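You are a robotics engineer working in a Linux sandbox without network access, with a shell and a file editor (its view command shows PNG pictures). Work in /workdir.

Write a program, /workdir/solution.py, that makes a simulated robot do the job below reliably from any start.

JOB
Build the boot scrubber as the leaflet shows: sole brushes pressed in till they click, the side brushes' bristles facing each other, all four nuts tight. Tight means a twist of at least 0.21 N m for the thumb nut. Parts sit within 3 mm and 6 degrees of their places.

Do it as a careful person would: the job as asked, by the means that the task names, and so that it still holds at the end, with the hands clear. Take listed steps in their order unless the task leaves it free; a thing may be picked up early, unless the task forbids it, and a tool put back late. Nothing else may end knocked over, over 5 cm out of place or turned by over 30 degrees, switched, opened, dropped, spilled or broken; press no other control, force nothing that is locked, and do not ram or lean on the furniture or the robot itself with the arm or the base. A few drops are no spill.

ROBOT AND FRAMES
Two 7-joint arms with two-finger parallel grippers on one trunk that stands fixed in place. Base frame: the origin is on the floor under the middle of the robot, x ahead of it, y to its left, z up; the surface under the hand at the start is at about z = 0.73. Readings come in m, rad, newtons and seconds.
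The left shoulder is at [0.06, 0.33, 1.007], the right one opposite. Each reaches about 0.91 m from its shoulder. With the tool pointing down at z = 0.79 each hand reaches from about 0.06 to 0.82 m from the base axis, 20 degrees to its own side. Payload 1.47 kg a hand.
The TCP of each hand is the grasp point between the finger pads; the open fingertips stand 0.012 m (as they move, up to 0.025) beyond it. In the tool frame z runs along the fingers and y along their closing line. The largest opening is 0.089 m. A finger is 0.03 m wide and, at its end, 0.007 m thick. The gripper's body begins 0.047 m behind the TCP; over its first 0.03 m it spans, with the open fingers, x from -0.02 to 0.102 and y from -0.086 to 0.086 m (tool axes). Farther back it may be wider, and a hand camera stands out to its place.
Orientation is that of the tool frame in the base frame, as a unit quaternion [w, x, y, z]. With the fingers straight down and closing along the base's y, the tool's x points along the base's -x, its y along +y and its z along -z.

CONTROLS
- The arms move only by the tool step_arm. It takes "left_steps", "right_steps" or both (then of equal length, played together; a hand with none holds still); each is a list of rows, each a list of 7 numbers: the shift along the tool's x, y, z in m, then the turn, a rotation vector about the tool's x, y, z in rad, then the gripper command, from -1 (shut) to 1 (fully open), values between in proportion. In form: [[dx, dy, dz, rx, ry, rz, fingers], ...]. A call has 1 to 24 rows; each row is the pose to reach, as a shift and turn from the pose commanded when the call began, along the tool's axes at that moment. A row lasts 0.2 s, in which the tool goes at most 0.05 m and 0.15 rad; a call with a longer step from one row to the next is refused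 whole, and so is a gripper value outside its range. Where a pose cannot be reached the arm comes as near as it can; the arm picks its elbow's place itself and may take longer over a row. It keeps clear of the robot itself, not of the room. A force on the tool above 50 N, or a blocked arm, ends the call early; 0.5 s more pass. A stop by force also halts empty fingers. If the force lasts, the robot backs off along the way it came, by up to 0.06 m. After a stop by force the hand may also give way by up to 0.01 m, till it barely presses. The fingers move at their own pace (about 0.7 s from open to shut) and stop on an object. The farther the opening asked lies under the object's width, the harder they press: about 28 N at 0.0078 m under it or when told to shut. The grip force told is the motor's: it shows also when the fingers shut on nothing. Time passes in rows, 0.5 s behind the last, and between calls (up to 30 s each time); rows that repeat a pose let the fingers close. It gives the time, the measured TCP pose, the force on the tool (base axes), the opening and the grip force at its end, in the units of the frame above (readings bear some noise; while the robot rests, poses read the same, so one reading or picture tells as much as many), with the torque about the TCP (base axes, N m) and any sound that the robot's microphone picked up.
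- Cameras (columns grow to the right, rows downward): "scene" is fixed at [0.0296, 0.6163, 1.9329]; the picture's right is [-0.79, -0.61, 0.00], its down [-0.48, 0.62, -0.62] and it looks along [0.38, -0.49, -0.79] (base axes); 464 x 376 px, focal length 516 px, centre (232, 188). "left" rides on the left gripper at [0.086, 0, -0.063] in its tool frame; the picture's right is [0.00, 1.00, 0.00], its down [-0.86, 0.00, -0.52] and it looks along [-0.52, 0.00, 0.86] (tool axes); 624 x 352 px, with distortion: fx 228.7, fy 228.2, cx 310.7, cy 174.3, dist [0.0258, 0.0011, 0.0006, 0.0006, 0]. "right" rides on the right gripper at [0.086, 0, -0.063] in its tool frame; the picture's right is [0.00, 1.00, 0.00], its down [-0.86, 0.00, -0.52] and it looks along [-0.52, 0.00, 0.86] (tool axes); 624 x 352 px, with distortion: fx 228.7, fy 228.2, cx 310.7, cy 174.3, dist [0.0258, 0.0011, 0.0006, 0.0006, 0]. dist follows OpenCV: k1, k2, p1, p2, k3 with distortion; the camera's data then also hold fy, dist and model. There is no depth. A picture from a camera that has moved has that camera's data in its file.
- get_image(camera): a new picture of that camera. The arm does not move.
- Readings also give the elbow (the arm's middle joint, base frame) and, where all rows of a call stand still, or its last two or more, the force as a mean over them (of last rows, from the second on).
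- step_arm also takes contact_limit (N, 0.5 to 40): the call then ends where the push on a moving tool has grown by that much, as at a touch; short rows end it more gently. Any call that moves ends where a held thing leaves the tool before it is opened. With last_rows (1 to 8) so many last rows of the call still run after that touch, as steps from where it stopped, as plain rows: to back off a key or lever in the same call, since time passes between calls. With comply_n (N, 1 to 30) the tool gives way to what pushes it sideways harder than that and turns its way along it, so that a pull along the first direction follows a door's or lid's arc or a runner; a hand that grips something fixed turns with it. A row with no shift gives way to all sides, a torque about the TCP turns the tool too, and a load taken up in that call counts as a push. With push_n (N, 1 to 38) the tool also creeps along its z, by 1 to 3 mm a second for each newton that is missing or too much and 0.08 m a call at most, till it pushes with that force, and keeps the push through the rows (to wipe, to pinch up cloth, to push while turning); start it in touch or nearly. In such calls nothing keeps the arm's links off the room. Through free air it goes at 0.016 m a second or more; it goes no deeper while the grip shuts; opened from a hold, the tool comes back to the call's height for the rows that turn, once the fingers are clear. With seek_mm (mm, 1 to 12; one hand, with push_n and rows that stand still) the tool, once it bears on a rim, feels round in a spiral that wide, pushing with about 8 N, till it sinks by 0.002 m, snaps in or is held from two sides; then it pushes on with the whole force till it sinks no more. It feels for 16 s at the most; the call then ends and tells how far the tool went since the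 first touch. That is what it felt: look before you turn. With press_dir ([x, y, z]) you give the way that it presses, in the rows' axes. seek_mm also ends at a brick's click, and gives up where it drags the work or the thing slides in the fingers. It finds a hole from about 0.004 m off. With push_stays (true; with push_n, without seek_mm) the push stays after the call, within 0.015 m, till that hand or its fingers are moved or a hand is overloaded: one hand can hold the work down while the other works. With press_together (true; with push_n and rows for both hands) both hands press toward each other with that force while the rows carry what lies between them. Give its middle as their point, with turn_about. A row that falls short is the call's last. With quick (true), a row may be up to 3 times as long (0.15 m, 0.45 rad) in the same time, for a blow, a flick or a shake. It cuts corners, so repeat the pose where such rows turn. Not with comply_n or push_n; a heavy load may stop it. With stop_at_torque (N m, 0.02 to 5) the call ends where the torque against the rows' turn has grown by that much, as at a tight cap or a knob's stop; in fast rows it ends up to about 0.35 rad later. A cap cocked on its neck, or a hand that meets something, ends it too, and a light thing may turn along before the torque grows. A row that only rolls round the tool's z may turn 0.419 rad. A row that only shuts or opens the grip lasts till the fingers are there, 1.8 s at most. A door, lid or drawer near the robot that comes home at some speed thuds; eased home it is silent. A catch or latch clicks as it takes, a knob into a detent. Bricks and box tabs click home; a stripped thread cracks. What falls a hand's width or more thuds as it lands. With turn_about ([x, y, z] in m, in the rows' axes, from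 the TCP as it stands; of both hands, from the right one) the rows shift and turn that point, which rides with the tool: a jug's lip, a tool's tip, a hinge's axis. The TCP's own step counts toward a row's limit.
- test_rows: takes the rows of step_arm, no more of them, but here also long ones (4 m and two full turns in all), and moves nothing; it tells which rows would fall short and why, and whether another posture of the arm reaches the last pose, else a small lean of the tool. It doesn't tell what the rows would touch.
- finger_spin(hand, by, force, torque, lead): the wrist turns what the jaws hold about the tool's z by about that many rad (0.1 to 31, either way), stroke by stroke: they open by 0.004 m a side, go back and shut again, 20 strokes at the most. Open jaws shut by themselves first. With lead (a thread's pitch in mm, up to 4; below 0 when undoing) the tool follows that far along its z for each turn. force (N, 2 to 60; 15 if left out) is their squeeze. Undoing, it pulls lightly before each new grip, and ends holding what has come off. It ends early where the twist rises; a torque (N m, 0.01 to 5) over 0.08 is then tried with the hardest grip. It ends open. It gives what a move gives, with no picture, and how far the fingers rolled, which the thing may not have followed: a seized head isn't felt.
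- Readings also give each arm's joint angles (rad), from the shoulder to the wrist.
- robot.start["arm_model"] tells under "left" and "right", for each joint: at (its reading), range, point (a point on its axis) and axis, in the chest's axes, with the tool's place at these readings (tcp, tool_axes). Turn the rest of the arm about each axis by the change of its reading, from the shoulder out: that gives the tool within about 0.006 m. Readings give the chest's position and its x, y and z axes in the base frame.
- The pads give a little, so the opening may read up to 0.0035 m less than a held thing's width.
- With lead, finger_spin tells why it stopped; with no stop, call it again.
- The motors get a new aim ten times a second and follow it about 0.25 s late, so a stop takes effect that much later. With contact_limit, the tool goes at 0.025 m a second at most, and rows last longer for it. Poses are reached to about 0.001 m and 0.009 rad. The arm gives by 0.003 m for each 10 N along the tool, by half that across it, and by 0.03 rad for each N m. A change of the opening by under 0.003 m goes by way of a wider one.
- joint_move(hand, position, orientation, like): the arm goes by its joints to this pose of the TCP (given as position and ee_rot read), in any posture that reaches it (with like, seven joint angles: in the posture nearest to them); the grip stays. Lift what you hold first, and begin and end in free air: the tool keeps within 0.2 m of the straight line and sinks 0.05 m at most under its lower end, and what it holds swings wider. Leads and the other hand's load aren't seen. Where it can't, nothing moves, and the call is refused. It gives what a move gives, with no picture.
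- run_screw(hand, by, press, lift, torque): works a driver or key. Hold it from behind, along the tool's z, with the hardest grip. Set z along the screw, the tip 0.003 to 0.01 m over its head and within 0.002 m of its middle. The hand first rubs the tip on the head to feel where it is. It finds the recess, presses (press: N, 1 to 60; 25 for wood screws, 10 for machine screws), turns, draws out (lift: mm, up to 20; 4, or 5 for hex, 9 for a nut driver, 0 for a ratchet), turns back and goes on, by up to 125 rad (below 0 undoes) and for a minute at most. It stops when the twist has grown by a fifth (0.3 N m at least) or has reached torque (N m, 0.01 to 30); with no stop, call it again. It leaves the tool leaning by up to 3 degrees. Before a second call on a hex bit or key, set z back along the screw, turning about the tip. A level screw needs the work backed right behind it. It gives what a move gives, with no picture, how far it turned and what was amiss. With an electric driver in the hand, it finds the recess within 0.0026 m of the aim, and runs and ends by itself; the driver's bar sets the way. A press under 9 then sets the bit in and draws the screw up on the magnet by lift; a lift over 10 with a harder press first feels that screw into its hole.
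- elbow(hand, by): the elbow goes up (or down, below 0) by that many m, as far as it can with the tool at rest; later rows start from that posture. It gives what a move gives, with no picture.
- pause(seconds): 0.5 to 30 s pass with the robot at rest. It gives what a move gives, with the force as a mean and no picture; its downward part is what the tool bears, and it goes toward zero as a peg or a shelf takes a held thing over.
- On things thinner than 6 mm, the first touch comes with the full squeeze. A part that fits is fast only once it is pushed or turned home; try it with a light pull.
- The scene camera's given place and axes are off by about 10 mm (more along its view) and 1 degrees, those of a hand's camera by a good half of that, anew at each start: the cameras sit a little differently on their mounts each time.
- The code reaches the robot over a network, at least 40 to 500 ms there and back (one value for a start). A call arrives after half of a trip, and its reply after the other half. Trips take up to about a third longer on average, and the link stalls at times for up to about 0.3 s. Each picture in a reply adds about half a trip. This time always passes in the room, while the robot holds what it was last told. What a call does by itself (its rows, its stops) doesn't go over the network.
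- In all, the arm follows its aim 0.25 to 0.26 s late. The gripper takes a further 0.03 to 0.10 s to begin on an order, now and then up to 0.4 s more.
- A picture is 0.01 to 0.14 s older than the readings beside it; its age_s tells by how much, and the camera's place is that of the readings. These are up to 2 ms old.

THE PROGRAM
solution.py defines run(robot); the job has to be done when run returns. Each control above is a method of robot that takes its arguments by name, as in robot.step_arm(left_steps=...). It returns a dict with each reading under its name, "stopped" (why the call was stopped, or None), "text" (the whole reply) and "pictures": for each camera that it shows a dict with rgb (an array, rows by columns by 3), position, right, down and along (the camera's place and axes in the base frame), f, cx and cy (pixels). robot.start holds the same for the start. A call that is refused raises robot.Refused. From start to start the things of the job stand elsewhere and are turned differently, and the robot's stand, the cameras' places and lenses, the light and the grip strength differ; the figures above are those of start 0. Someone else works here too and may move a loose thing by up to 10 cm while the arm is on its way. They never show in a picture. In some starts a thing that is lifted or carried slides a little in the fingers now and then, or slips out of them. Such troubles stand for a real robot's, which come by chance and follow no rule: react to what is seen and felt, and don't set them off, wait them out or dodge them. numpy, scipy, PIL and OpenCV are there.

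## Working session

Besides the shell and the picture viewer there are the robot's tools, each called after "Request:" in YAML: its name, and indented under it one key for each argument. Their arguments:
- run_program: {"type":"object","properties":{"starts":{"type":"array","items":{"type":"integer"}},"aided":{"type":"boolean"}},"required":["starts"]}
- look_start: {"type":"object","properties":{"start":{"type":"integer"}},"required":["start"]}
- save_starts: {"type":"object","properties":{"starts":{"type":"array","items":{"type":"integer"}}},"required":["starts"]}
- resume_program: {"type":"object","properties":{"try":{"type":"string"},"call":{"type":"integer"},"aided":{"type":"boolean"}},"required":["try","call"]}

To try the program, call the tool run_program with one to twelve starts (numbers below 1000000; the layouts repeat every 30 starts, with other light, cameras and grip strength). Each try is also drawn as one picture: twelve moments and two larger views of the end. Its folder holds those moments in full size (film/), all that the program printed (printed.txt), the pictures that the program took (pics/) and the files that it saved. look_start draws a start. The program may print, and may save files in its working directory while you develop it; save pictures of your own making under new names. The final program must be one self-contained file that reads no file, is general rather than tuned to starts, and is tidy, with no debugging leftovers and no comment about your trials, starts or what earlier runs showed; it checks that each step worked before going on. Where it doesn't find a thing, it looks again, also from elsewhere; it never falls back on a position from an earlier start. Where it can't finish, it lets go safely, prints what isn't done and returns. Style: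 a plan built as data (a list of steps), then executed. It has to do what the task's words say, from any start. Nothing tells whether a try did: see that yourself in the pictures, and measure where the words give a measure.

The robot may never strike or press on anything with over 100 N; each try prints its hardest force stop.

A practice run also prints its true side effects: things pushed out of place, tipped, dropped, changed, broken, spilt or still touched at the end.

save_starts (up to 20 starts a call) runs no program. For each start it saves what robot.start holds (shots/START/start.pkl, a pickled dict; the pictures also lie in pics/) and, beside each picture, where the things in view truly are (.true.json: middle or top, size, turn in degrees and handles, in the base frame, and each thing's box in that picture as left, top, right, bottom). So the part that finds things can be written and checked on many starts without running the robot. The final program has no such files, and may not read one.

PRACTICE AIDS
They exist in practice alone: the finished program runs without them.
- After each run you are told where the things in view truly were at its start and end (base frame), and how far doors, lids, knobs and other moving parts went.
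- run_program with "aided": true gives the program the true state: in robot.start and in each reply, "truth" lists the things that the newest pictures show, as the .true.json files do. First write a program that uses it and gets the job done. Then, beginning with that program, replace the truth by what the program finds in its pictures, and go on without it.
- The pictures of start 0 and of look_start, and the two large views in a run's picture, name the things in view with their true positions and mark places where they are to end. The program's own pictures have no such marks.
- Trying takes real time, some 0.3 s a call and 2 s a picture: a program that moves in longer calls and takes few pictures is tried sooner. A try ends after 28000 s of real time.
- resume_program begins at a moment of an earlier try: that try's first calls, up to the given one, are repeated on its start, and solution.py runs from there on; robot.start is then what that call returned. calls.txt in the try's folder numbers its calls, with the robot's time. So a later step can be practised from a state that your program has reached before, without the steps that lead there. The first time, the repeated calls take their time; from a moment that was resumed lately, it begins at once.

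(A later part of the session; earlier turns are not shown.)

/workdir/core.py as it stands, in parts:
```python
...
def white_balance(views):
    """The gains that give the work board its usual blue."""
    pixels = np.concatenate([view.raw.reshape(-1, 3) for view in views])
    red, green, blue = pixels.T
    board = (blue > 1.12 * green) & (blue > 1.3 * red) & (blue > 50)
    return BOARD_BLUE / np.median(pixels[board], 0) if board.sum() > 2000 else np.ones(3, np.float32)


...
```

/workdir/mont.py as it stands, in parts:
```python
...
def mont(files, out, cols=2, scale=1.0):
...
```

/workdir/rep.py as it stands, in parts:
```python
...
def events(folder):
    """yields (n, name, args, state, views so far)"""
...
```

```bash
cd /workdir; cat src/s6_work.py
```

```text
# -------------------------------------------------------------------- moving and looking round

HOVER = STUD_TOP + 0.03
HEADROOM = 0.012
SLIDE = 0.015  # how far a part may slide down in the fingers at a time
TOUR = [(0.03, 0.10, -1), (-0.08, 0.38, -1), (0.08, 0.31, 1), (-0.2, 0.08, 1), (-0.2, 0.33, 1)]
DETOURS = [(0, 0, 0), (0.07, 0.06, 0.7), (-0.03, -0.06, -0.7)]


def bend(start, goal, via, swivel, timing, count):
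    """Poses along two straight legs; the tool turns during the share `timing` of the way."""
    corners = np.array([start[:2, 3], via, goal[:2, 3]])
    knots = np.cumsum(np.r_[0, length(np.diff(corners, axis=0)) + 0.001])
    shares = np.linspace(0, 1, count)
    turns, rest = ramp(shares, *timing)[:, None], turn_of(inverse(start) @ spin(-swivel * Z) @ goal)
    frames = np.tile(np.eye(4), (count, 1, 1))
    frames[:, :2, 3] = np.transpose([np.interp(shares * knots[-1], knots, corner) for corner in corners.T])
    frames[:, :3, :3] = (Rotation.from_rotvec(turns * swivel * Z).as_matrix() @ start[:3, :3]
                         @ Rotation.from_rotvec(turns * rest).as_matrix())
    return frames


class Terrain:
    """A height map of the table, on which everything stands a little wider than it is."""

    PITCH = 0.003

    def __init__(self, station, solids):
        self.station, self.grid = station, level_grid(np.eye(4), (0, 1.2), span(0.9), 0, self.PITCH)
        self.floor, points = floor_height(station, self.grid), solids.skin(self.PITCH)
        heights = self.floor.copy()
        np.maximum.at(heights, self.cells(points), points[:, 2])
        self.heights = ndimage.maximum_filter(heights, 5)

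    def cells(self, points):
        index = np.rint((points[..., :2] - self.grid[0, 0, :2]) / self.PITCH).astype(int)
        return tuple(np.moveaxis(np.clip(index, 0, np.array(self.floor.shape) - 1), -1, 0))

    def skim(self, frames, outline):
        """The poses at the heights at which an outline just clears everything."""
        points = outline @ frames[:, :3, :3].swapaxes(1, 2) + frames[:, None, :3, 3]
        frames[:, 2, 3] += HEADROOM + (self.heights[self.cells(points)] - points[..., 2]).max(1)
        return frames

    def hazard(self, track):
        """How badly a part would fare if it fell on this track: from a height, near the edge, onto others."""
        cells = self.cells(track)
        near_edge = ramp(carry(inverse(self.station), track)[:, 0], -0.02, -0.22)
        on_others = self.heights[cells] > self.floor[cells] + 0.012
        harm = (track[:, 2] - self.floor[cells]) * (1 + 3 * near_edge + 2 * on_others)
        return length(np.diff(track, axis=0)) @ (harm[1:] + harm[:-1])


class Bench:
    """What is known of the table, and how the arms move over it and look at it."""

    def __init__(self, robot):
        self.robot, self.arms = robot, [Arm(robot, 'left'), Arm(robot, 'right')]
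        self.station, self.leaflet, self.done, self.loose = None, Solids(), [], []
        self.astray = []  # parts that have left the fingers, where they did so, till they are seen again
        self.parked, self.tours, self.shunned = set(), 0, []

    def built(self, steps=None):
        return (STUD_SOLIDS + bundle(step.kind.solids.at(step.seat) for step in steps or self.done)).at(self.station)

    def clutter(self, without=None):
        return self.built() + bundle(part.solids for part in self.loose if part is not without)

    def planner(self):
        fixed = (FITTINGS + WALLS).at(self.station) + self.leaflet + self.built()
        return Planner(self.arms, self.station, fixed, self.loose, self.shunned)

    def view(self, arm, reply):
        return View(arm, reply['pictures'][arm.name], bundle(each.solids() for each in self.arms))

    def look(self, arm):
        return self.view(arm, self.robot.get_image(camera=arm.name))

    def has_room(self, arm, frame, room):
        """Whether the arm reaches a pose with that much room between its hand and the walls."""
        walls = Solids() if self.station is None else WALLS.at(self.station) + self.leaflet
        return clearance(walls, carry(frame, arm.outline())) > room and arm.chain.solve(frame) is not None

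    def raised(self, arm, frame, level):
        """A pose within reach over the given one, in which the hand and its load are above a level."""
        frame = shifted(frame, max(0, level - carry(frame, arm.outline())[:, 2].min()) * Z)
        inward = unit((arm.chain.shoulder - frame[:3, 3]) * [1, 1, 0])
        for pull, way, roll in itertools.product((0, 0.01, 0.02, 0.04, 0.07, 0.1, 0.15),
                                                 (inward, Y, -inward, unit(inward + Y)), (0, 0.3, -0.3)):
            target = shifted(frame, pull * way) @ spin(roll * Z)
            if self.has_room(arm, target, 0.025):
                return target
        raise Setback(f'the {arm.name} hand cannot get up from there')

    def rise(self, arm):
        """Goes straight up as far as there is room, and on to the height for travelling."""
        top, lifted = self.raised(arm, arm.aim, HOVER), arm.aim
        for height in np.arange(top[2, 3] - arm.aim[2, 3], 0.001, -0.01)[::-1]:
            if self.has_room(arm, shifted(arm.aim, height * Z), 0.025):
                lifted = shifted(arm.aim, height * Z)
            elif lifted is not arm.aim:
                break
        for target in (lifted, top):
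            if not np.allclose(target, arm.aim, atol=0.002):
                arm.line(target, step=0.02, settle=1)

    def is_free(self, arm, postures):
        """Whether the hand and its load keep clear of everything as the joints pass through postures."""
        obstacles = TRUNK + bundle(other.solids() + other.load() for other in self.arms if other is not arm)
        if self.station is not None:
            obstacles = obstacles + FLOORS.at(self.station) + self.planner().obstacles()
        outline, rooms = arm.outline(), []
        for first, second in itertools.pairwise(postures):
            for angles in np.linspace(first, second, 2 + int(np.abs(second - first).max() / 0.12)):
                frame = arm.chain.forward(angles)[0]
                rooms.append(clearance(obstacles.near(carry(frame, -0.1 * Z), 0.26), carry(frame, outline)))
        return min(rooms) > min(0.022, rooms[0] - 0.004, rooms[-1] - 0.004)

    def routes(self, arm, target):
        """Lists of poses that end at the target, the more direct ones first."""
        hub = np.array([0.42, arm.side * 0.15, 0])
        yield [target]
        for level, inset in ((HOVER + 0.06, 0), (HOVER + 0.03, 0.1), (HOVER + 0.16, 0), (HOVER + 0.12, 0.16)):
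            first, last = (self.raised(arm, shifted(frame, inset * unit((hub - frame[:3, 3]) * [1, 1, 0])), level)
                           for frame in (arm.aim, target))
            yield from ([first, target], [last, target], [first, last, target])
        for yaw in (0, 1.5, -1.5, 2.5):
            yield [first, pose(hub + 1.12 * Z, downward(np.pi + yaw)), last, target]

    def swing(self, arm, target):
        arm.raise_elbow()
        for route in self.routes(arm, target):
            postures = [arm.chain.solve(frame) for frame in route]
            if all(angles is not None for angles in postures) and self.is_free(arm, [arm.angles] + postures):
                self.parked.discard(arm)
                if all(arm.swing(frame, angles) for frame, angles in zip(route, postures)):
                    return
        raise Setback(f'the {arm.name} arm has no free way')

    def park(self, arm):
        if arm not in self.parked:
            self.swing(arm, arm.rest)
            self.parked.add(arm)

    def travel(self, arm, target):
        for other in self.arms:
            if other is not arm:
                self.park(other)
        self.swing(arm, target)

    def low_ways(self, arm, goal):
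        """Lists of poses that skim over the table to above a goal, the least hazardous first."""
        start, outline = arm.aim, arm.outline()
        postures = [arm.chain.solve(frame) for frame in (start, goal)]
        if any(angles is None for angles in postures):
            return
        rough = (postures[1] - postures[0])[[0, 6]] @ np.sign(arm.chain.forward(postures[0])[2][[0, 6], 2])
        swivel = rough + np.angle(complex(*goal[:2, 1]) / complex(*start[:2, 1]) * np.exp(-1j * rough))
        terrain = Terrain(self.station, FITTINGS.at(self.station) + self.leaflet + self.clutter())
        vias = level_grid(self.station, (-0.2, 0.15), span(0.42), 0, 0.04)[..., :2].reshape(-1, 2)
        legs = length(vias - start[:2, 3]) + length(vias - goal[:2, 3])

        def hazard(way):
            frames = terrain.skim(bend(start, goal, way[0], swivel, way[2], 32), outline[::2])
            return terrain.hazard(np.r_[[start], frames, [goal]][:, :3] @ np.r_[arm.held.middle, 1])

        ways = [(via, leg, timing) for via, leg in zip(vias, legs) if leg < legs.min() + 0.3
                for timing in ((0, 0.5), (0.1, 0.9), (0.5, 1))]
        for via, leg, timing in sorted(ways, key=hazard)[:120]:
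            count = 4 + int(max(leg / 0.008, (abs(swivel) + angle(start[:3, 2], goal[:3, 2])) / np.ptp(timing) / 0.07))
            frames = terrain.skim(bend(start, goal, via, swivel, timing, count), outline)
            frames[:, 2, 3] = ndimage.minimum_filter1d(ndimage.maximum_filter1d(frames[:, 2, 3], 7), 5)
            frames[-1, 2, 3] = max(frames[-1, 2, 3], goal[2, 3])
            yield frames

    def can_follow(self, arm, frames):
        """Whether the arm gets through a list of poses, while its elbow drifts aside as it will."""
        chain, angles = arm.chain, arm.angles
        obstacles = WALLS.at(self.station) + bundle(other.solids() for other in self.arms if other is not arm)
        for frame in frames:
            angles = chain.approach(angles, frame, may_swivel=True)
            if (angles is None or chain.room(angles) < 0.1 or abs(angles[Chain.SWIVEL]) > 1.3
                    or not 0.13 < chain.stretch(frame) < 0.642 or clearance(obstacles, chain.forearm(angles)) < 0.08
                    or clearance(obstacles + TRUNK, carry(frame, HAND_SKIN)) < 0.004):
                return False
        return True

    def ferry(self, arm, goal):
        """Carries a part to above a goal, low over the table so that it cannot fall far."""
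        for way in self.low_ways(arm, goal):
            frames = [between(first, second, share) for first, second in itertools.pairwise(way)
                      for count in [1 + int(length(second[:3, 3] - first[:3, 3]) / 0.04)]
                      for share in np.arange(1, count + 1) / count]
            if self.can_follow(arm, [way[0]] + frames):
                if arm.line(way[0], step=0.008, touch=15) and arm.follow(frames, touch=8):
                    return arm.raise_elbow()
                arm.held = Part(arm.held.kind, shifted(arm.held.pose, -SLIDE * arm.pose[2, :3]))
                raise Setback(f'the {arm.held.kind.name} met something on its way and may have slid')
        self.rise(arm)
        self.travel(arm, self.raised(arm, goal, HOVER))

    def looks(self, arm, stops):
        """Pictures from poses given as x, y, z, yaw and pitch, each drawn in to where the arm reaches."""
        views, shoulder = [], arm.chain.shoulder[:2]
        if arm.opening < OPEN:
            arm.grip(OPEN)
        for x, y, z, yaw, pitch in stops:
            outward = [x, y] - shoulder
            place = shoulder + unit(outward) * np.clip(length(outward), 0.27, 0.62 if pitch else 0.66)
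            with contextlib.suppress(Setback):
                self.travel(arm, self.raised(arm, pose([*place, z], downward(yaw, pitch)), HOVER))
                views.append(self.look(arm))
        return views

    def circle(self, arm, point):
        """Close pictures of a point from all round."""
        x, y, _ = point
        bearing = np.arctan2(y - arm.chain.shoulder[1], x - arm.chain.shoulder[0])
        return self.looks(arm, [(x, y, 0.93, bearing + arm.side * (0.6 + 1.7 * k), 0) for k in range(4)])

    def tour(self, arm):
        """Pictures of the arm's half of the table, from other places on each round."""
        ahead, aside, swivel = DETOURS[self.tours % len(DETOURS)]
        return self.looks(arm, [(*carry(self.station, [x + ahead, arm.side * (y + aside), 1.0]),
                                 arm.side * (facing * np.pi / 2 + swivel), 0.3) for x, y, facing in TOUR])

    def find_station(self, views):
        """Finds the base, calibrates both cameras on it and finds all the parts."""
        for arm in self.arms:
            arm.gain = white_balance([view for view in views if view.arm is arm])
        self.station = find_plate(views)
        if self.station is None:
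            raise Setback("the scrubber's base is not in sight")
        self.leaflet = LEAFLET.grown(0.04).at(self.station @ leaflet_frame(0.205, 0, 0))
        stations, survey = [], []
        for arm in self.arms:
            close, wide = self.circle(arm, self.station[:3, 3]), self.tour(arm)
            if min(len(close), len(wide)) < 3:
                raise Setback(f'the {arm.name} camera could not be brought over the base')
            stations.append(calibrate(arm, close, wide + [view for view in views if view.arm is arm], self.station))
            survey += close + wide
        if length(stations[0][:3, 3] - stations[1][:3, 3]) > 0.002:
            raise Setback('the two cameras disagree about the base')
        self.station = between(*stations, 0.5)
        self.leaflet = find_leaflet(survey, self.station)
        self.find_loose(survey, [])

    def follow_station(self, views):
        """Moves the station's frame where the pictures show that the base has been pushed."""
        others = self.clutter() + bundle(arm.load() for arm in self.arms)
        stays, moved = (fit(views, BASE_EDGES, self.station, PLATE * Z, ON_FLOOR, reaches, others=others)
                        for reaches in ((), (0.005, 0.003, 0.002, 0.001)))
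        if moved[1] > max(0.45, stays[1] + 0.1) and moved[2] > 30:
            self.station = moved[0]

    def find_loose(self, views, fitted):
        """Brings the list of loose parts up to date, given the steps whose parts are fitted."""
        built = self.built(fitted) + self.leaflet + WALLS.at(self.station)
        for kind in KINDS:
            count = kind.count - sum(step.kind is kind for step in fitted)
            known = [confirmed(part, views, self.station, built) for part in self.loose if part.kind is kind]
            if sum(part.score > 0.55 for part in known) != count:
                clues = [part.middle for part in self.loose + self.astray if part.kind is kind]
                known = find_parts(kind, count, views, self.station, built, clues)
            self.loose = [part for part in self.loose if part.kind is not kind] + known
            if sum(part.score > 0.55 for part in known) == count:
                self.astray = [part for part in self.astray if part.kind is not kind]

    def survey(self):
        """Pictures of the whole table, and close ones of the place where a part was last let go."""
        self.tours += 1
        views = []
        for arm in self.arms:
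            views += self.tour(arm)
            for part in self.astray[-1:]:
                if (part.middle[1] > 0) == (arm.side > 0):
                    views += self.circle(arm, part.middle)
        self.follow_station(views)
        return views


# ---------------------------------------------------------------------------------- the work

NEARLY_THERE = stiffness_of([0.004, 0.004, 0.0005, 0.01, 0.01, 0.03])
IN_HAND = [0.003, 0.0004, 0.004, 0.003, 0.02, 0.004]
TWIST, THREAD_PITCH = 0.3, 1.25
ROUNDS = 16


class Job(Bench):
    """Carries out the steps of the plan."""

    def begin(self):
        views = [self.view(arm, self.robot.start) for arm in self.arms]
        for attempt in range(4):
            try:
                return self.find_station(views)
            except Setback as setback:
                print(f'Looking again: {setback}.')
                self.tours += 1
                views = [view for arm in self.arms for view in self.looks(
                    arm, [(0.5, arm.side * y, 1.12, 0.3 * attempt - arm.side * np.pi / 2, 0) for y in (0.0, 0.2)])]
        raise Setback("the scrubber's base was not found")

    def grab(self, move, tool):
        """Goes along the fingers to a pose and shuts them on the part; else it draws back."""
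        arm, name, outlook = move.arm, move.part.kind.name, move.arm.aim
        arm.move = move
        if not (arm.line(tool @ pose(-0.035 * Z), step=0.005, touch=6) and arm.line(arm.exact(tool), step=0.004, touch=6)):
            arm.line(outlook, step=0.01)
            raise Setback(f'the fingers met something on their way to the {name}')
        arm.grip(0)
        if not arm.holds_squarely():
            arm.grip(move.opening)
            arm.line(outlook, step=0.01)
            raise Setback(f'the fingers did not close on the {name}')
        lag = (inverse(arm.pose) @ tool)[:3, 3] * [1, 0, 1]
        arm.held = Part(move.part.kind, pose(lag) @ inverse(move.grasp.tool))

    def take(self, move):
        arm, kind = move.arm, move.part.kind
        outlook = move.hold @ move.grasp.tool @ pose(-LOOK_BACK * Z)
        self.travel(arm, self.raised(arm, outlook, HOVER))
        arm.opening = move.opening
        arm.line(outlook, settle=3)
        view = self.look(arm)
        seen = Part(kind, move.hold).refit([view], NEARLY_THERE, (0.004, 0.003, 0.002, 0.0015),
                                           self.clutter(without=move.part))
        if seen.score < 0.35:
            raise Setback(f'the {kind.name} is not where it was seen')
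        if kind is BAR and seen.is_toppled and bluntness(view, seen, 0.0) > 1.05 * bluntness(view, seen, 0.048):
            move.part.pose = seen.pose @ pose(2 * BAR.middle, turn(np.pi * Y))
            raise Setback('the mud bar has its chamfered edge on the other side')
        self.grab(move, seen.pose @ move.grasp.tool)
        self.loose.remove(move.part)

    def hand_over(self, giver, move):
        """Passes the part to the other arm, whose move this is."""
        self.bring(giver, move.hold, 0.0)
        tool, taker = giver.pose @ giver.held.pose @ move.grasp.tool, move.arm
        taker.grip(move.opening)
        self.swing(taker, tool @ pose(-LOOK_BACK * Z))
        self.grab(move, tool)
        self.let_go(giver)
        giver.line(giver.aim @ pose(-LOOK_BACK * Z), step=0.01)
        self.park(giver)

    def regard(self, arm):
        """Takes a picture to see whether the part has slid in the fingers, and returns it."""
        view, kind = self.look(arm), arm.held.kind
        stiffness = stiffness_of(IN_HAND, view.tool[:3, :3])
        frame, score, evidence = max(
            (fit([view], kind.close_edges, shifted(view.tool @ arm.held.pose, -slide * Z), kind.middle, stiffness,
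                 (0.003, 0.002, 0.0015, 0.001), kind.solids) for slide in np.arange(-0.005, SLIDE + 0.001, 0.005)),
            key=lambda result: result[1])
        if not arm.holds_squarely() or (score < 0.25 and evidence > 10):
            raise Setback(f'the {kind.name} sits askew in the fingers')
        shift = carry(inverse(view.tool) @ frame, kind.middle) - arm.held.middle
        if abs(shift[2]) > 0.0035 and score > 0.4 and kind not in (SOLE, BAR):  # those show their depth too poorly
            arm.held = Part(kind, shifted(arm.held.pose, shift * [1, 0, 1]), score)
        return view

    def bring(self, arm, goal, height):
        """Carries the held part to some height over a goal."""
        self.ferry(arm, arm.tool_for(goal, height))
        arm.line(arm.tool_for(goal, height), step=0.004, settle=1, touch=3)
        if arm.is_empty():
            raise Setback(f'the {arm.held.kind.name} is no longer in the fingers')

    def part_with(self, arm):
        self.astray.append(Part(arm.held.kind, arm.pose @ arm.held.pose))
        arm.held = None

    def let_go(self, arm):
        arm.grip(max(arm.move.grasp.width, arm.gap) + 0.0065)
        arm.aim = arm.pose.copy()
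        self.part_with(arm)

    def set_aside(self, arm, place, goal):
        self.bring(arm, goal, HEADROOM)
        arm.sink(HEADROOM + 3 * SLIDE)
        self.let_go(arm)
        self.loose.append(Part(place.kind, place.pose))
        self.rise(arm)

    def click_in(self, arm, step, goal):
        """Lowers a sole brush and presses it into its pocket. Tells whether it clicked."""
        for reach in (3, 3, 5):
            arm.sink(arm.height_over(goal) + 0.008)
            if not arm.has_clicked():
                arm.press(20, seek=reach)
            if not arm.has_clicked() and arm.height_over(goal) < step.past:
                arm.press(28)
            if arm.has_clicked():
                return True
            arm.line(shifted(arm.aim, 0.003 * Z), step=0.003)
        return False

    def slide_in(self, arm, step, goal):
        """Lowers a part, the robot feeling round for the way wherever it catches. Tells whether it went in."""
        for reach in (3, 3, 3, 5):
            arm.sink(arm.height_over(goal) + 0.008)
            if step.kind is NUT or arm.height_over(goal) > step.past:
                arm.press(5 if step.kind.is_round else 3, seek=reach)
            if arm.height_over(goal) + step.proud < step.past:
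                if arm.height_over(goal) > 0.001 and step.kind is not NUT:
                    arm.press(8)
                return True
            arm.line(shifted(arm.aim, 0.002 * Z), step=0.003)
        return False

    def insert(self, arm, step, goal):
        goal, above = inverse(self.station) @ goal, step.rise - step.proud + HEADROOM
        self.bring(arm, self.station @ goal, above)
        arm.sounds -= CLICKS
        for _ in range(2):
            self.follow_station([self.regard(arm)])
            arm.line(arm.tool_for(self.station @ goal, above), step=0.002, touch=3)
            arm.line(arm.exact(arm.tool_for(self.station @ goal, above - 0.005)), step=0.0015, touch=3)
            if (self.click_in if step.kind is SOLE else self.slide_in)(arm, step, self.station @ goal):
                return self.let_go(arm)
            arm.line(shifted(arm.aim, (above - arm.height_over(self.station @ goal)) * Z), step=0.004, settle=1)
        raise Setback(f'the {step.kind.name} does not go in')

    def on_seat(self, step, views):
        """How far above its seat the pictures show the step's part, or None if it is not there."""
        seat = self.station @ step.seat
        spreads = stiffness_of([0.0008, 0.0008, 0.003, 0.02, 0.02, 0.02])
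        part = max((Part(step.kind, shifted(seat, height * Z)).refit(views, spreads, (0.003, 0.002, 0.0015), self.clutter())
                    for height in np.arange(0, 1.6 * step.proud + 0.001, 0.004)), key=lambda part: part.score)
        x, y, height = part.middle - carry(seat, step.kind.middle)
        is_there = np.hypot(x, y) < 0.003 and part.tilt < 0.1 and abs(height) < 0.0025 + 1.6 * step.proud
        return height if is_there and part.score > (0.28 if step.kind is NUT else 0.42) else None

    def tighten(self, step, arm=None):
        """Runs a nut down its stud and tightens it, starting from any arm unless one is there."""
        seat, grasp = self.station @ step.seat, GRASPS[NUT][0]
        if arm is None:
            arm, frame = self.planner().handiest(Part(NUT, seat), grasp)
            self.travel(arm, shifted(frame @ grasp.tool, LOOK_BACK * Z))
            arm.grip(grasp.width + 0.016)
        is_tight = False
        for _ in range(8):
            height = self.on_seat(step, [self.look(arm)])
            if height is None:
                raise Setback('the thumb nut is not on its stud')
            if is_tight and height < 0.0015:
                return self.rise(arm)
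            facing = downward(np.arctan2(-arm.pose[1, 0], -arm.pose[0, 0]))
            arm.opening = grasp.width + 0.012
            arm.line(arm.exact(pose(carry(seat, grasp.tool[:3, 3] + max(height, 0) * Z), facing)), step=0.004, settle=1)
            is_tight = 'twist' in arm.call('finger_spin', hand=arm.name, by=16, torque=TWIST, lead=THREAD_PITCH)
            arm.aim, arm.opening = arm.pose.copy(), arm.gap
        raise Setback('the thumb nut does not run down')

    @contextlib.contextmanager
    def trying(self, tool, arm):
        """Remembers a pose of the tool at which something went wrong, so that the next try differs."""
        self.shunned.append((arm, tool))
        yield
        self.shunned.pop()

    def advance(self, step):
        """Makes the next move toward a step. Tells whether that completes it."""
        self.free_hands()
        move = self.planner().choose(step)
        with self.trying(move.hold @ move.grasp.tool, move.arm):
            self.take(move)
        if move.onward:
            self.hand_over(move.arm, move.onward)
            move = move.onward
        with self.trying(move.goal @ move.grasp.tool, move.arm):
            if not move.is_final:
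                self.set_aside(move.arm, move.place, move.goal)
                return False
            self.insert(move.arm, step, move.goal)
        if step.kind is NUT:
            self.tighten(step, move.arm)
        else:
            self.rise(move.arm)
            if self.on_seat(step, [self.look(move.arm)]) is None:
                raise Setback(f'the {step.kind.name} is not seen in its place')
        return True

    def free_hands(self):
        """Brings both hands up, after setting aside what they still hold."""
        for arm in self.arms:
            if arm.held and arm.is_empty():
                self.part_with(arm)
            if not arm.held:
                self.rise(arm)
        for arm in self.arms:
            if arm.held:
                self.park(next(other for other in self.arms if other is not arm))
                self.set_aside(arm, *self.planner().shelter(arm))

    def take_stock(self, step):
        """Looks everything over. Tells whether the step is complete after all."""
        self.free_hands()
        views = self.survey()
        is_there = self.on_seat(step, best_views(views, carry(self.station, step.seat[:3, 3]), 4)) is not None
        self.find_loose(views, self.done + [step] * is_there)
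        if is_there and step.kind is NUT:
            self.tighten(step)
        return is_there

    def press_home(self, step):
        """Presses on a sole brush in its pocket with shut fingers."""
        arm, frame = self.planner().handiest(Part(SOLE, self.station @ step.seat), PRESS)
        self.travel(arm, self.raised(arm, frame @ PRESS.tool, HOVER))
        arm.grip(0)
        arm.line(frame @ PRESS.tool, step=0.005, touch=6)
        arm.sink(0.012)
        arm.press(25)
        self.rise(arm)

    def secure_soles(self, step):
        """Presses the sole brushes again if one did not click, or if a catch was heard to let go."""
        if any('pop' in arm.sounds for arm in self.arms) or (
                step.kind is SOLE and not any(arm.has_clicked() for arm in self.arms)):
            for fitted in self.done + [step]:
                if fitted.kind is SOLE:
                    self.press_home(fitted)
        for arm in self.arms:
            arm.sounds.clear()

    def carry_out(self, step):
        is_known = True
        for _ in range(ROUNDS):
            try:
                if (self.advance if is_known else self.take_stock)(step):
                    self.secure_soles(step)
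                    self.astray = [part for part in self.astray if part.kind is not step.kind]
                    return self.done.append(step)
                is_known = not is_known
            except Setback as setback:
                print(f'Setback with the {step.text}: {setback}.')
                is_known = False
        raise Setback(f'the {step.text} failed again and again')

    def leave(self):
        with contextlib.suppress(Setback):
            self.free_hands()
        for arm in self.arms:
            with contextlib.suppress(Setback):
                self.park(arm)


def run(robot):
    job = Job(robot)
    try:
        job.begin()
        for step in PLAN:
            job.carry_out(step)
    except Setback as setback:
        print(f'Stopped: {setback}.')
    job.leave()
    missing = [step.text for step in PLAN if step not in job.done]
    print('Not done: ' + '; '.join(missing) + '.' if missing else 'The boot scrubber is built.')
```

```bash
cd /workdir; sed -n 345,370p src/s1_geometry.py; cat src/dev_rec.py src/dev_drill.py build.py ed.py; for f in sb.py tr.py dump.py pv.py crops.py rep.py t_init.py; do echo "## $f"; cat $f; done
```

```text
        self.edges, self.middle = np.array(self.edges), np.array(self.middle)
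        self.skin = self.solids.skin(0.006)


def both_ends(corners, height, colour, weight=1.0):
    return face(corners, height, 1, colour, weight) + face(corners, 0, -1, colour, weight)


SOLE = Kind('sole brush', 3,
            box(span(0.06), span(0.018), (0, 0.018)) + box(span(0.057), span(0.016), (0.018, 0.04)),
            prism(rectangle(span(0.06), span(0.018)), (0.0024, 0.0185), WOOD_HUE)
            + prism(rectangle(span(0.0604), span(0.0185)), (0.0024, 0.0185), WOOD, 0.5, crease=True)
            + prism(rectangle(span(0.0555), span(0.0137)), (0.018, 0.038), DARK, 0.2),
            (0, 0, 0.02), close_edges=prism(rectangle(span(0.06), span(0.018)), (0.0004, 0.0176), WOOD_HUE))
# A bar's ends count three times, since they tell it from other bright lines and grey strips.
BAR_OUTLINE = [row for row in prism(rectangle(span(0.07), span(0.0027)), (0.0003, 0.0472), ANY)
               for _ in range(1 if row[3] else 3)]
BAR = Kind('mud bar', 2, box(span(0.07), span(0.003), (0, 0.048)),
           face(rectangle(span(0.0697), span(0.0023)), 0.047, 1, BRIGHT) + BAR_OUTLINE,
           (0, 0, 0.024), close_edges=face(rectangle(span(0.07), span(0.003)), 0.046, 1, BRIGHT),
           lying_edges=BAR_OUTLINE)
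SLEEVE = Kind('sleeve', 4, cylinder(0.01, (0, 0.045)),
              both_ends(circle(0.0098), 0.045, BRIGHT) + both_ends(circle(0.0041), 0.045, DARK),
              (0, 0, 0.0225), True, lying_edges=prism(circle(0.0093), (0.0003, 0.0447), BRIGHT, ends=False))
SIDE_BLOCK = box(span(0.095), span(0.013), (0, 0.04))
SIDE = Kind('side brush', 2, SIDE_BLOCK + box(span(0.086), (0.013, 0.038), (0.003, 0.037)),


# ---- development only: records all calls
import pickle, time, traceback
np.set_printoptions(suppress=True, linewidth=200, precision=4)
CAP = 3200
class Rec:
    def __init__(s, robot):
        s.r = robot; s.start = robot.start; s.Refused = robot.Refused; s.log = []; s.t0 = time.time(); s.clock = 0; s.n = 0
        s.add('start', {}, robot.start)
    def add(s, name, kw, rep):
        rep = dict(rep); pics = {}; rep['aim'] = s.__dict__.get('aim')
        for k, p in (rep.get('pictures') or {}).items():
            p = dict(p); p['rgb'] = cv2.imencode('.png', np.asarray(p['rgb']))[1]; pics[k] = p
        rep['pictures'] = pics; s.log.append((name, kw, rep, time.time() - s.t0)); s.clock = rep.get('clock', s.clock)
    def note(s, *a): s.log.append(('note', a, {}, time.time() - s.t0))
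    def save(s):
        good = []
        for e in s.log:
            try: pickle.dumps(e); good.append(e)
            except Exception: print('unpicklable', e[0], str(e[1])[:40])
        pickle.dump(good, open('rec.pkl', 'wb'))
    def __getattr__(s, name):
        def f(**kw):
            s.n += 1
            if s.clock > CAP: raise RuntimeError('cap')
            try: rep = getattr(s.r, name)(**kw)
            except s.Refused as e:
                s.log.append((name, kw, {'refused': str(e), 'pictures': {}}, time.time() - s.t0)); raise
            s.add(name, kw, rep); return rep
        return f
def plain(x):
    if isinstance(x, Part): return ('part', x.kind.name, x.pose, x.score)
    if isinstance(x, Step): return ('step', PLAN.index(x))
    if isinstance(x, Arm): return x.name
    if isinstance(x, Move): return ('move', x.arm.name, plain(x.part), x.hold, x.grasp.tool, x.opening, x.goal, x.is_final, x.cost, plain(x.onward))
    if isinstance(x, View): return 'view'
    if isinstance(x, Kind): return x.name
    if isinstance(x, (list, tuple)): return [plain(y) for y in x]
    return x if x is None or isinstance(x, (np.ndarray, np.generic, int, float, str)) else type(x).__name__
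def state(j):
    return dict(station=j.station, leaflet=j.leaflet.frames, done=[PLAN.index(x) for x in j.done], loose=plain(j.loose), astray=plain(j.astray), clock=j.robot.clock, n=j.robot.n,
                arms=[dict(mount=a.mount, bias=a.bias, gain=a.gain, held=plain(a.held), pose=a.pose, aim=a.aim, gap=a.gap, click=a.has_clicked()) for a in j.arms])
def traced(cls, name):
    f = getattr(cls, name)
    def g(self, *a, **k):
        self.robot.note('>' + name, plain(a), state(self))
        try: r = f(self, *a, **k)
        except Setback as e:
            self.robot.note('!' + name, str(e), state(self)); raise
        self.robot.note('<' + name, plain(r), state(self)); return r
    setattr(cls, name, g)
for _n in 'find_station find_loose follow_station survey circle tour'.split(): traced(Bench, _n)
for _n in 'take hand_over bring regard set_aside click_in slide_in press_home insert on_seat tighten take_stock carry_out'.split(): traced(Job, _n)
_rows = Arm.rows
def rows(self, targets, **o):
    self.robot.aim = targets[-1]; return _rows(self, targets, **o)
Arm.rows = rows
_run = run
def run(robot):
    rec = Rec(robot)
    try: _run(rec)
    except Exception: print(traceback.format_exc()[-300:] if rec.clock <= CAP else 'CAP')
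    finally: rec.save(); print('clock', rec.clock, 'wall', round(time.time() - rec.t0))


# ---- development only: lets parts fall on the way, to practise picking them up again
CAP = 1750
ROUNDS = 9
_follow, _carry_out = Arm.follow, Job.carry_out
drill = dict(left=0, rng=None)
def follow(self, targets, touch):
    if drill['left'] > 0 and len(targets) > 12:
        drill['left'] -= 1
        k = int(drill['rng'].integers(3, len(targets)))
        if not _follow(self, targets[:k], touch): return False
        self.opening = min(OPEN, self.gap + 0.02); self.rows(targets[k:k + 4]); self.aim = self.pose.copy()
        self.gap = 0.0
        print('drop', self.held.kind.name, 'call', self.robot.n)
        raise Setback('dropped')
    return _follow(self, targets, touch)
Arm.follow = follow
def _run(robot):
    job = Job(robot); job.begin(); rng = drill['rng'] = np.random.default_rng(int(job.station[0, 3] * 1e6))
    PLAN[9].seat[2, 3] = PLAN[10].seat[2, 3] = PLATE
    for i in (9, 10): PLAN[i].rise += 0.045
    for i in [(0, 3, 9, 1, 4, 10, 2), (3, 9, 0, 4, 10, 1, 2), (9, 0, 3, 10, 4, 1, 2)][int(rng.integers(3))]:
        drill['left'] = 2 if i in (3, 4, 9) else 1
        try:
            job.carry_out(PLAN[i]); print('DONE', i, 'call', robot.n)
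            if i == 0: job.press_home(PLAN[0])
        except Setback as e:
            print('FAILED', i, 'call', robot.n); drill['left'] = 0
            with contextlib.suppress(Setback): job.free_hands()
    job.leave()
import sys
core=['s1_geometry','s2_vision','s3_arm','s4_parts','s5_plan','s6_work']
import os
def text(names): return ''.join(open(f'/workdir/src/{n}.py').read() for n in names if os.path.exists(f'/workdir/src/{n}.py'))
open('/workdir/core.py','w').write(text(core))
if __name__=='__main__' and len(sys.argv)>1:
    open('/workdir/solution.py','w').write(text(core+[a for a in sys.argv[1:] if a!='final']))
def sub(p,pairs):
    s=open(p).read()
    for a,b in pairs:
        assert s.count(a)==1,(p,a,s.count(a))
        s=s.replace(a,b)
    open(p,'w').write(s)
## sb.py
import pickle,sys,glob
for f in sorted(glob.glob(f'runs/{sys.argv[1]}_*')):
    n=0; last=None; out=[]
    for name,kw,rep,t in pickle.load(open(f+'/rec.pkl','rb')):
        if name=='note':
            if kw[0][0]=='!' and (n,kw[1])!=last: out.append(f'{n} {kw[0][1:]}: '+kw[1].replace('the ','')[:34]); last=n,kw[1]
        elif name!='start':
            n+=1
            if 'refused' in rep: out.append(f'{n} REFUSED {name} '+rep['refused'][:60])
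    print(f[5:],' | '.join(out))
## tr.py
"""tr.py run kindprefix from to : changes of the truth"""
import pickle,sys,numpy as np
n=0; seen={}
for name,kw,rep,t in pickle.load(open(f'runs/{sys.argv[1]}/rec.pkl','rb')):
    if name=='note': continue
    if name!='start': n+=1
    if n>int(sys.argv[4]): break
    for x in rep.get('truth') or []:
        if sys.argv[2]=='-' or sys.argv[2] in x['name']:
            k=(x['name'],np.array(x['centre']),x['tilt'],x['yaw'])
            if not any(o[0]==k[0] and np.abs(o[1]-k[1]).max()<.0025 and abs(o[2]-k[2])<4 for o in seen.values()):
                seen[len(seen)]=k
                if n>=int(sys.argv[3]): print(n,x['name'],x['centre'],'yaw',x['yaw'],'tilt',x['tilt'])
## dump.py
import pickle,sys,numpy as np
np.set_printoptions(suppress=True,linewidth=200,precision=1)
log=pickle.load(open(f'runs/{sys.argv[1]}/rec.pkl','rb')); a,b=int(sys.argv[2]),int(sys.argv[3]); n=0; arm='left'
for name,kw,rep,t in log:
    if name=='note':
        if a<=n<=b and kw[0][1:] not in('follow_station',):
            st=kw[2]; h=[x['held'] for x in st['arms'] if x['held']]
            print('   ',kw[0],kw[1] if kw[0][0]=='!' or kw[0] in('<on_seat','<lower') else '',('held %s %.2f'%(h[0][2][:3,3]*1e3,h[0][3])) if h and kw[0]=='<regard' else '')
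        continue
    if name!='start': n+=1
    if not a<=n<=b: continue
    arm=kw.get('hand') or kw.get('camera') or ('left' if 'left_steps' in kw else 'right')
    if 'refused' in rep: print(n,name,'REFUSED',rep['refused']); continue
    if name=='get_image':
        print(n,'pic',arm); continue
    ex=[l for l in rep['text'].split('\n') if not l.startswith(('clock','left_','right_','chest')) and 'joints allow' not in l]
    print(n,name[:5],arm[0],rep['clock'],np.array(rep[arm+'_position'])*1e3,'F',np.array(rep[arm+'_contact_force']),'g%.1f'%(rep[arm+'_finger_gap']*1e3),{k:v for k,v in kw.items() if k in('contact_limit','push_n','seek_mm','by')} or '',' | '.join(ex).replace('the force on the tool changed by as much as was asked','TOUCH').replace("; the commanded pose now lies on the row's line, as far along as the tool got",'')[:150])
## pv.py
import sys,glob,cv2,pickle,functools
from mont import mont
@functools.cache
def pics(s):
    n=0; out={}
    for name,kw,rep,t in pickle.load(open(f'runs/{s}/rec.pkl','rb')):
        if name not in('note','start'): n+=1
        if name=='get_image': out[n]=list(rep['pictures'].values())[0]['rgb']
    return out
if __name__=='__main__':
    ims=[]
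    for a in sys.argv[3:]:
        s,ns=a.split(':'); F=pics(s.replace('_','_start'))
        for n in ns.split(','):
            k=min(k for k in F if k>=int(n)); im=cv2.imdecode(F[k],1)[...,::-1].copy(); cv2.putText(im,f'{s}:{k}',(5,20),0,.6,(0,255,255),2); ims.append(im)
    mont(ims,'v/a.png',int(sys.argv[1]),float(sys.argv[2]))
## crops.py
"""crops.py run from to x y z [n]: zoomed crops round a point"""
from rep import *
import sys
def crops(V,p,n=8,half=.1,size=300,items=None):
    out=[]
    for v in best_views(V,p,n):
        u=v.project(p[None])[0][0]; r=half*228/length(v.camera[:3,3]-p); k=size/2/r
        M=np.array([[k,0,size/2-k*u[0]],[0,k,size/2-k*u[1]]])
        im=cv2.warpAffine(np.clip(v.rgb,0,255).astype('u1'),M,(size,size),flags=cv2.INTER_CUBIC)
        for part,col in items or []:
            for q in v.project(carry(part.pose,part.kind.solids.skin(.012)))[0]: cv2.circle(im,tuple(np.round(M@[*q,1]).astype(int).tolist()),1,col,-1)
        cv2.putText(im,str(v.n),(3,15),0,.5,(255,255,0),1); out.append(im[...,::-1].copy())
    return out
if __name__=='__main__':
    ev,views,arms=events('runs/'+sys.argv[1]); a,b=map(int,sys.argv[2:4]); p=np.array(list(map(float,sys.argv[4:7])))
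    mont(crops([v for v in views if a<=v.n<=b],p,int(sys.argv[7]) if len(sys.argv)>7 else 10),'v/a.png',5,1)
## rep.py
"""replay helpers for executor logs"""
from off import *
KIND={k.name:k for k in KINDS}
def unpart(p): return None if p is None else Part(KIND[p[1]],p[2],p[3])
def events(folder):
    """yields (n, name, args, state, views so far)"""
    log=pickle.load(open(f'{folder}/rec.pkl','rb'))
    class R: start=log[0][2]
    arms=[Arm(R,n) for n in ('left','right')]; views=[]; n=0; out=[]
    for name,kw,rep,t in log:
        if name=='note':
            st=kw[2]
            for a,s in zip(arms,st['arms']): a.mount,a.bias,a.gain=s['mount'],np.r_[s['bias'],0,0,0][:6],s['gain']
            out.append((n,kw[0],kw[1],st,len(views))); continue
        if name!='start': n+=1
        if 'left_position' in rep:
            for a in arms: a.read(rep)
        for a in arms:
            if a.name in rep['pictures']:
                p=dict(rep['pictures'][a.name]); p['rgb']=cv2.imdecode(p['rgb'],1)
                v=View(a,p,arms[0].solids()+arms[1].solids()); v.raw=v.raw.astype('u1'); v.truth=rep.get('truth'); v.n=n; v.gap=a.gap; v.read=a.pose; views.append(v)
    return out,views,arms
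View.rgb=property(lambda v:v.raw*v.arm.gain)
_col=View.colours
def colours(self,pixels):
    return cv2.remap(self.raw.astype('f4') if self.raw.dtype==np.uint8 else self.raw,pixels.astype(np.float32),None,cv2.INTER_LINEAR,borderMode=cv2.BORDER_REPLICATE)*self.arm.gain
View.colours=colours
def true_of(v,kind,near):
    c=[t for t in v.truth or [] if t['name']==NAME[kind.name]]
    return min(c,key=lambda t:length(near-t['centre'])) if c else None
def regards(folder):
    ev,views,arms=events(folder); first=None
    for n,name,args,st,k in ev:
        if name=='<take': first=[unpart(a['held']) for a in st['arms'] if a['held']][0]
        if name=='<regard': yield views[k-1],first,[unpart(a['held']) for a in st['arms'] if a['held']][0],st
## t_init.py
"""initial search on recorded surveys"""
from rep import *
from truth import truth,base
import sys
for f in sys.argv[1:]:
    s=int(f.split('start')[1]); ev,views,arms=events('runs/'+f); e=[e for e in ev if e[1]=='<find_station'][0]; st=e[3]
    for a,x in zip(arms,st['arms']): a.mount,a.gain=x['mount'],x['gain']
    S=st['station']; V=views[e[4]-18:e[4]]; T=truth(s%30); t=time.time(); out=[]
    O=STUD_SOLIDS.at(S)+Solids(st['leaflet'],LEAFLET.halves,[False])+WALLS.at(S)
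    for k in KINDS:
        P=find_parts(k,k.count,V,S,O); r=[]
        for p in P:
            tt=min((x for x in T if x['name']==NAME[k.name]),key=lambda x:length(p.middle-x['centre'])); d=length(p.middle-tt['centre']-S[:3,3]+base(s%30))*1e3
            r.append((d,p.score,abs(np.degrees(p.tilt)-tt['tilt']) if k in(NUT,BAR) else 0))
        r=np.array(r).reshape(-1,3); out.append('%s%s e%.1f s%.2f%s'%(k.name[:3],'' if len(P)==k.count else 'MISSING',r[:,0].max(),r[:,1].min(),' T%.0f'%r[:,2].max() if r[:,2].max()>4 else ''))
    print(f,' | '.join(out),'%.0fs'%(time.time()-t),flush=True)
```

```bash
cd /workdir; export OMP_NUM_THREADS=1 OPENBLAS_NUM_THREADS=1; cat runs/015_start71/printed.txt; cat off.py truth.py mont.py; ls shots | head -100 | tr '\n' ' '; cat > t_pl.py <<'E'
from rep import *
import sys
ev,views,arms=events('runs/'+sys.argv[1])
print(len(views),[v.n for v in views])
for a in arms:
    print(a.name,white_balance([v for v in views[:2] if v.arm is a]))
mont([v.raw[...,::-1].copy() for v in views[:6]],'v/a.png',2,1)
E
python t_pl.py 015_start71
```

```text
Looking again: the scrubber's base is not in sight.
Looking again: the scrubber's base is not in sight.
Looking again: the scrubber's base is not in sight.
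Looking again: the scrubber's base is not in sight.
n _run
    job = Job(robot); job.begin(); rng = drill['rng'] = np.random.default_rng(int(job.station[0, 3] * 1e6))
                      ~~~~~~~~~^^
  File "solution.py", line 1746, in begin
    raise Setback("the scrubber's base was not found")
<run_path>.Setback: the scrubber's base was not found

clock 109.2 wall 178
import build
from core import *
import pickle,glob,time
from mont import mont
np.set_printoptions(suppress=True,linewidth=200,precision=4)
def load(folder):
    log=pickle.load(open(f'{folder}/rec.pkl','rb'))
    for name,kw,rep,t in log:
        for p in rep.get('pictures',{}).values(): p['rgb']=cv2.imdecode(p['rgb'],1)
    return log
def views_of(folder):
    log=load(folder)
    class R: start=log[0][2]
    arms=[Arm(R,n) for n in ('left','right')]; out=[]; tag='start'
    for i,(name,kw,rep,t) in enumerate(log):
        if name=='note': tag=kw[0]; continue
        if 'left_position' in rep:
            for a in arms: a.read(rep)
        for a in arms:
            if a.name in rep['pictures']:
                v=View(a,rep['pictures'][a.name],arms[0].solids()+arms[1].solids()); v.tag=tag; v.truth=rep.get('truth'); v.i=i; v.gap=a.gap; out.append(v)
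    for a in arms:
        a.gain=white_balance([v for v in out if v.arm is a and v.tag in('cal','start')])
    View.rgb=property(lambda v:v.raw*v.arm.gain)
    return arms,out,log
def draw(v,items,scale=2,reach=.002):
    im=cv2.resize(np.clip(v.rgb,0,255).astype('u1')[...,::-1],None,fx=scale,fy=scale,interpolation=cv2.INTER_CUBIC)
    for edges,T,own,others in items:
        P,g,o,w=v.match(edges,T,reach,own,others)
        if not len(P): continue
        for u,oo in zip(v.project(P)[0],o):
            cv2.circle(im,tuple(np.round(((u+.5)*scale-.5)*16).astype(int)),12,(0,0,255) if np.isnan(oo) else (0,255,0) if abs(oo)<1 else (0,255,255),-1,cv2.LINE_AA,4)
    return im
def wire(im,v,solids,scale=2,col=(255,0,255)):
    for F,h in zip(solids.frames,solids.halves):
        C=np.array(list(itertools.product((-1,1),repeat=3)))
        for a,b in itertools.combinations(C,2):
            if np.abs(a-b).sum()==2:
                u,ok=v.project(carry(F,np.linspace(a,b,8)*h))
                for k in range(7):
                    if ok[k] and ok[k+1]: cv2.line(im,tuple(((u[k]+.5)*scale-.5).round().astype(int)),tuple(((u[k+1]+.5)*scale-.5).round().astype(int)),col,1,cv2.LINE_AA)
    return im
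def calibrated(folder):
    arms,vs,log=views_of(folder); S,M=pickle.load(open(f'{folder}/cal.pkl','rb'))
    for a,(m,b) in zip(arms,M): a.mount,a.bias=m,np.r_[b,0,0,0][:6]
    return S,arms,vs,log
def bgr(rgb): return np.clip(rgb,0,255).astype('u1')[...,::-1].copy()
def crop(v,P,items,half=.03,size=380):
    u,ok=v.project(P[None]); u=u[0]; r=half*v.focal[0]/carry(inverse(v.camera),P)[2]; k=size/2/r
    M=np.array([[k,0,size/2-k*u[0]],[0,k,size/2-k*u[1]]]); im=cv2.warpAffine(bgr(v.rgb),M,(size,size),flags=cv2.INTER_CUBIC)
    for edges,T,own,others in items:
        Q,g,o,w=v.match(edges,T,.002,own,others)
        if len(Q):
            for q,oo in zip(v.project(Q)[0]@M[:,:2].T+M[:,2],o):
                cv2.circle(im,tuple(np.round(q*16).astype(int)),24,(255,0,255) if np.isnan(oo) else (0,255,0) if abs(oo)<1 else (0,255,255),-1,cv2.LINE_AA,4)
    return im
NAME={'sole brush':'sole brush','mud bar':'mud bar','sleeve':'spacer sleeve','side brush':'side brush','thumb nut':'thumb nut'}
import json, pickle, numpy as np
def truth(s):
    out=[]
    for c in ('scene','right','left'):
        for t in json.load(open(f'shots/{s}/pics/000_{c}.true.json'))['things']:
            if not any(o['name']==t['name'] and o['centre']==t['centre'] for o in out): out.append(t)
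    return sorted(out,key=lambda t:t['name'])
def start(s): return pickle.load(open(f'shots/{s}/start.pkl','rb'))
if __name__=='__main__':
  for s in range(30):
    d=start(s)
    print('==',s,d['left_position'],d['right_position'],d['chest position'],len(truth(s)))
    last=None
    for t in truth(s):
        if t['name']!=last: print('\n  ' if last else '  ',t['name'][:6],end=' ',sep=''); last=t['name']
        c=t['centre']
        print(f"({c[0]*1000:.0f},{c[1]*1000:.0f},{c[2]*1000:.0f}",end='')
        if t['name'] not in('thumb nut','spacer sleeve'): print(f" y{t['yaw']:.0f}",end='')
        print(f" T{t['tilt']})" if t['tilt'] else ')',end='')
    print()
def base(s):
    T=truth(s); b=[t for t in T if t['name'].startswith('boot')]
    if b: return np.array([*b[0]['centre'][:2],0])
    c=min([t['centre'] for t in T if t['name']=='mud bar']); return np.array([c[0]+.105,c[1]+.3,0])
import sys, cv2, numpy as np
def mont(files, out, cols=2, scale=1.0):
    ims=[cv2.imread(f) if isinstance(f,str) else f for f in files]
    ims=[cv2.resize(i,None,fx=scale,fy=scale,interpolation=cv2.INTER_CUBIC) for i in ims]
    h=max(i.shape[0] for i in ims); w=max(i.shape[1] for i in ims)
    rows=(len(ims)+cols-1)//cols
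    M=np.zeros((rows*h,cols*w,3),np.uint8)
    for k,i in enumerate(ims):
        M[(k//cols)*h:(k//cols)*h+i.shape[0],(k%cols)*w:(k%cols)*w+i.shape[1]]=i
    cv2.imwrite(out,M)
if __name__=='__main__':
    mont(sys.argv[4:],sys.argv[1],int(sys.argv[2]),float(sys.argv[3]))
0 1 10 11 12 13 14 15 16 17 18 19 2 20 21 22 23 24 25 26 27 28 29 3 4 5 6 7 8 9 18 [0, 0, 4, 6, 9, 11, 14, 16, 19, 21, 24, 26, 29, 31, 34, 36, 39, 41]
left [0.8627 0.8926 0.9252]
right [1. 1. 1.]
```

View /workdir/v/a.png

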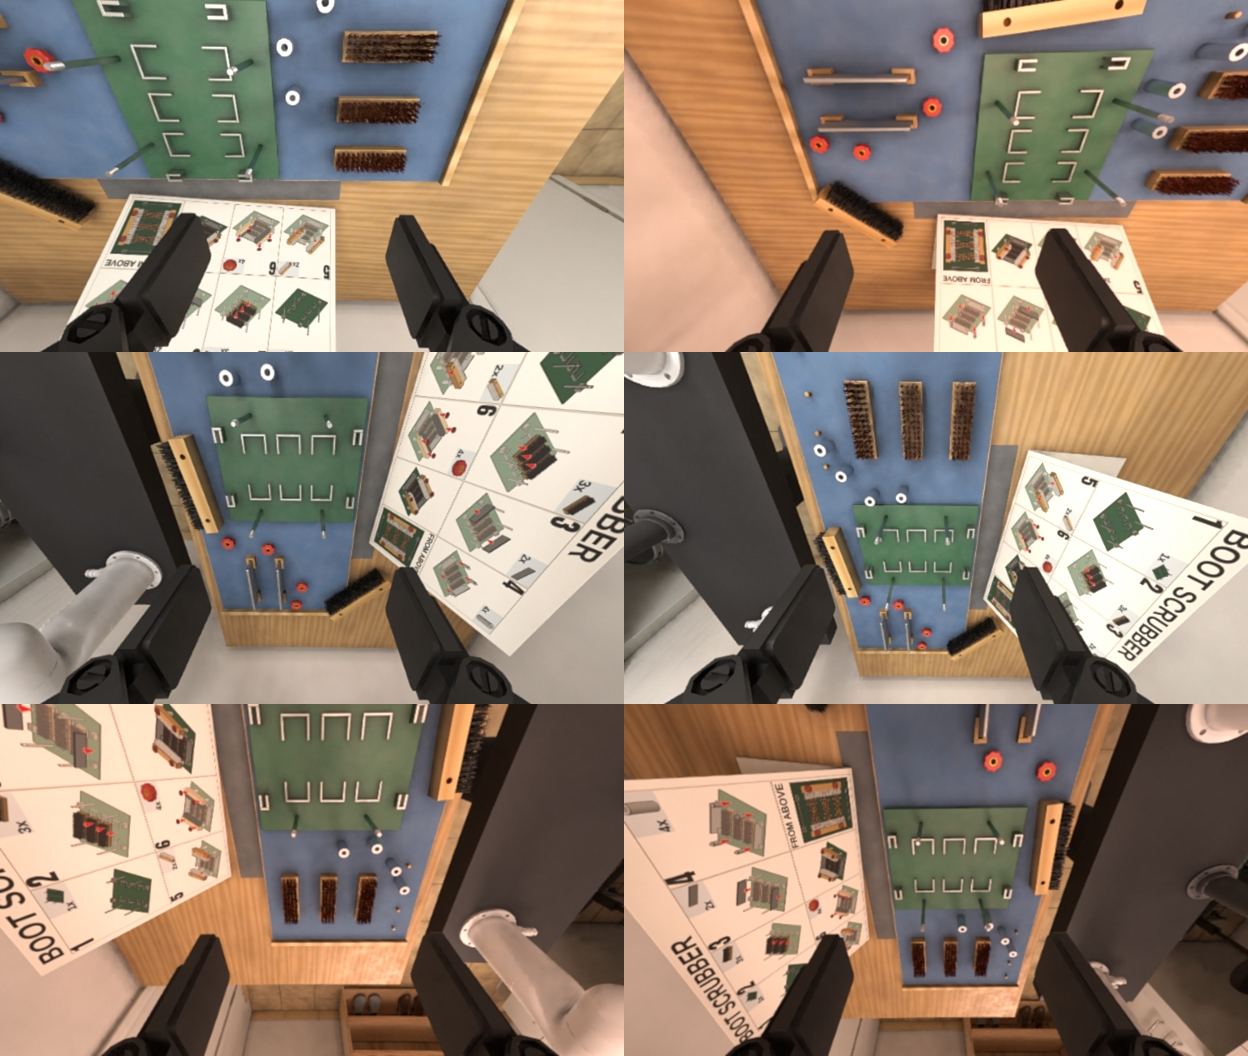

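Request:
save_starts:
  starts: [100,101,102,103,104,105,106,107,108,109,110,111,112,113,114,115,116,117,118,119]

```text
shots/100: start.pkl, pics/000_scene.true.json, pics/000_right.true.json, pics/000_left.true.json
shots/101: start.pkl, pics/000_scene.true.json, pics/000_right.true.json, pics/000_left.true.json
shots/102: start.pkl, pics/000_scene.true.json, pics/000_right.true.json, pics/000_left.true.json
shots/103: start.pkl, pics/000_scene.true.json, pics/000_right.true.json, pics/000_left.true.json
shots/104: start.pkl, pics/000_scene.true.json, pics/000_right.true.json, pics/000_left.true.json
shots/105: start.pkl, pics/000_scene.true.json, pics/000_right.true.json, pics/000_left.true.json
shots/106: start.pkl, pics/000_scene.true.json, pics/000_right.true.json, pics/000_left.true.json
shots/107: start.pkl, pics/000_scene.true.json, pics/000_right.true.json, pics/000_left.true.json
shots/108: start.pkl, pics/000_scene.true.json, pics/000_right.true.json, pics/000_left.true.json
shots/109: start.pkl, pics/000_scene.true.json, pics/000_right.true.json, pics/000_left.true.json
shots/110: start.pkl, pics/000_scene.true.json, pics/000_right.true.json, pics/000_left.true.json
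shots/111: start.pkl, pics/000_scene.true.json, pics/000_right.true.json, pics/000_left.true.json
shots/112: start.pkl, pics/000_scene.true.json, pics/000_right.true.json, pics/000_left.true.json
shots/113: start.pkl, pics/000_scene.true.json, pics/000_right.true.json, pics/000_left.true.json
shots/114: start.pkl, pics/000_scene.true.json, pics/000_right.true.json, pics/000_left.true.json
shots/115: start.pkl, pics/000_scene.true.json, pics/000_right.true.json, pics/000_left.true.json
shots/116: start.pkl, pics/000_scene.true.json, pics/000_right.true.json, pics/000_left.true.json
shots/117: start.pkl, pics/000_scene.true.json, pics/000_right.true.json, pics/000_left.true.json
shots/118: start.pkl, pics/000_scene.true.json, pics/000_right.true.json, pics/000_left.true.json
shots/119: start.pkl, pics/000_scene.true.json, pics/000_right.true.json, pics/000_left.true.json
```

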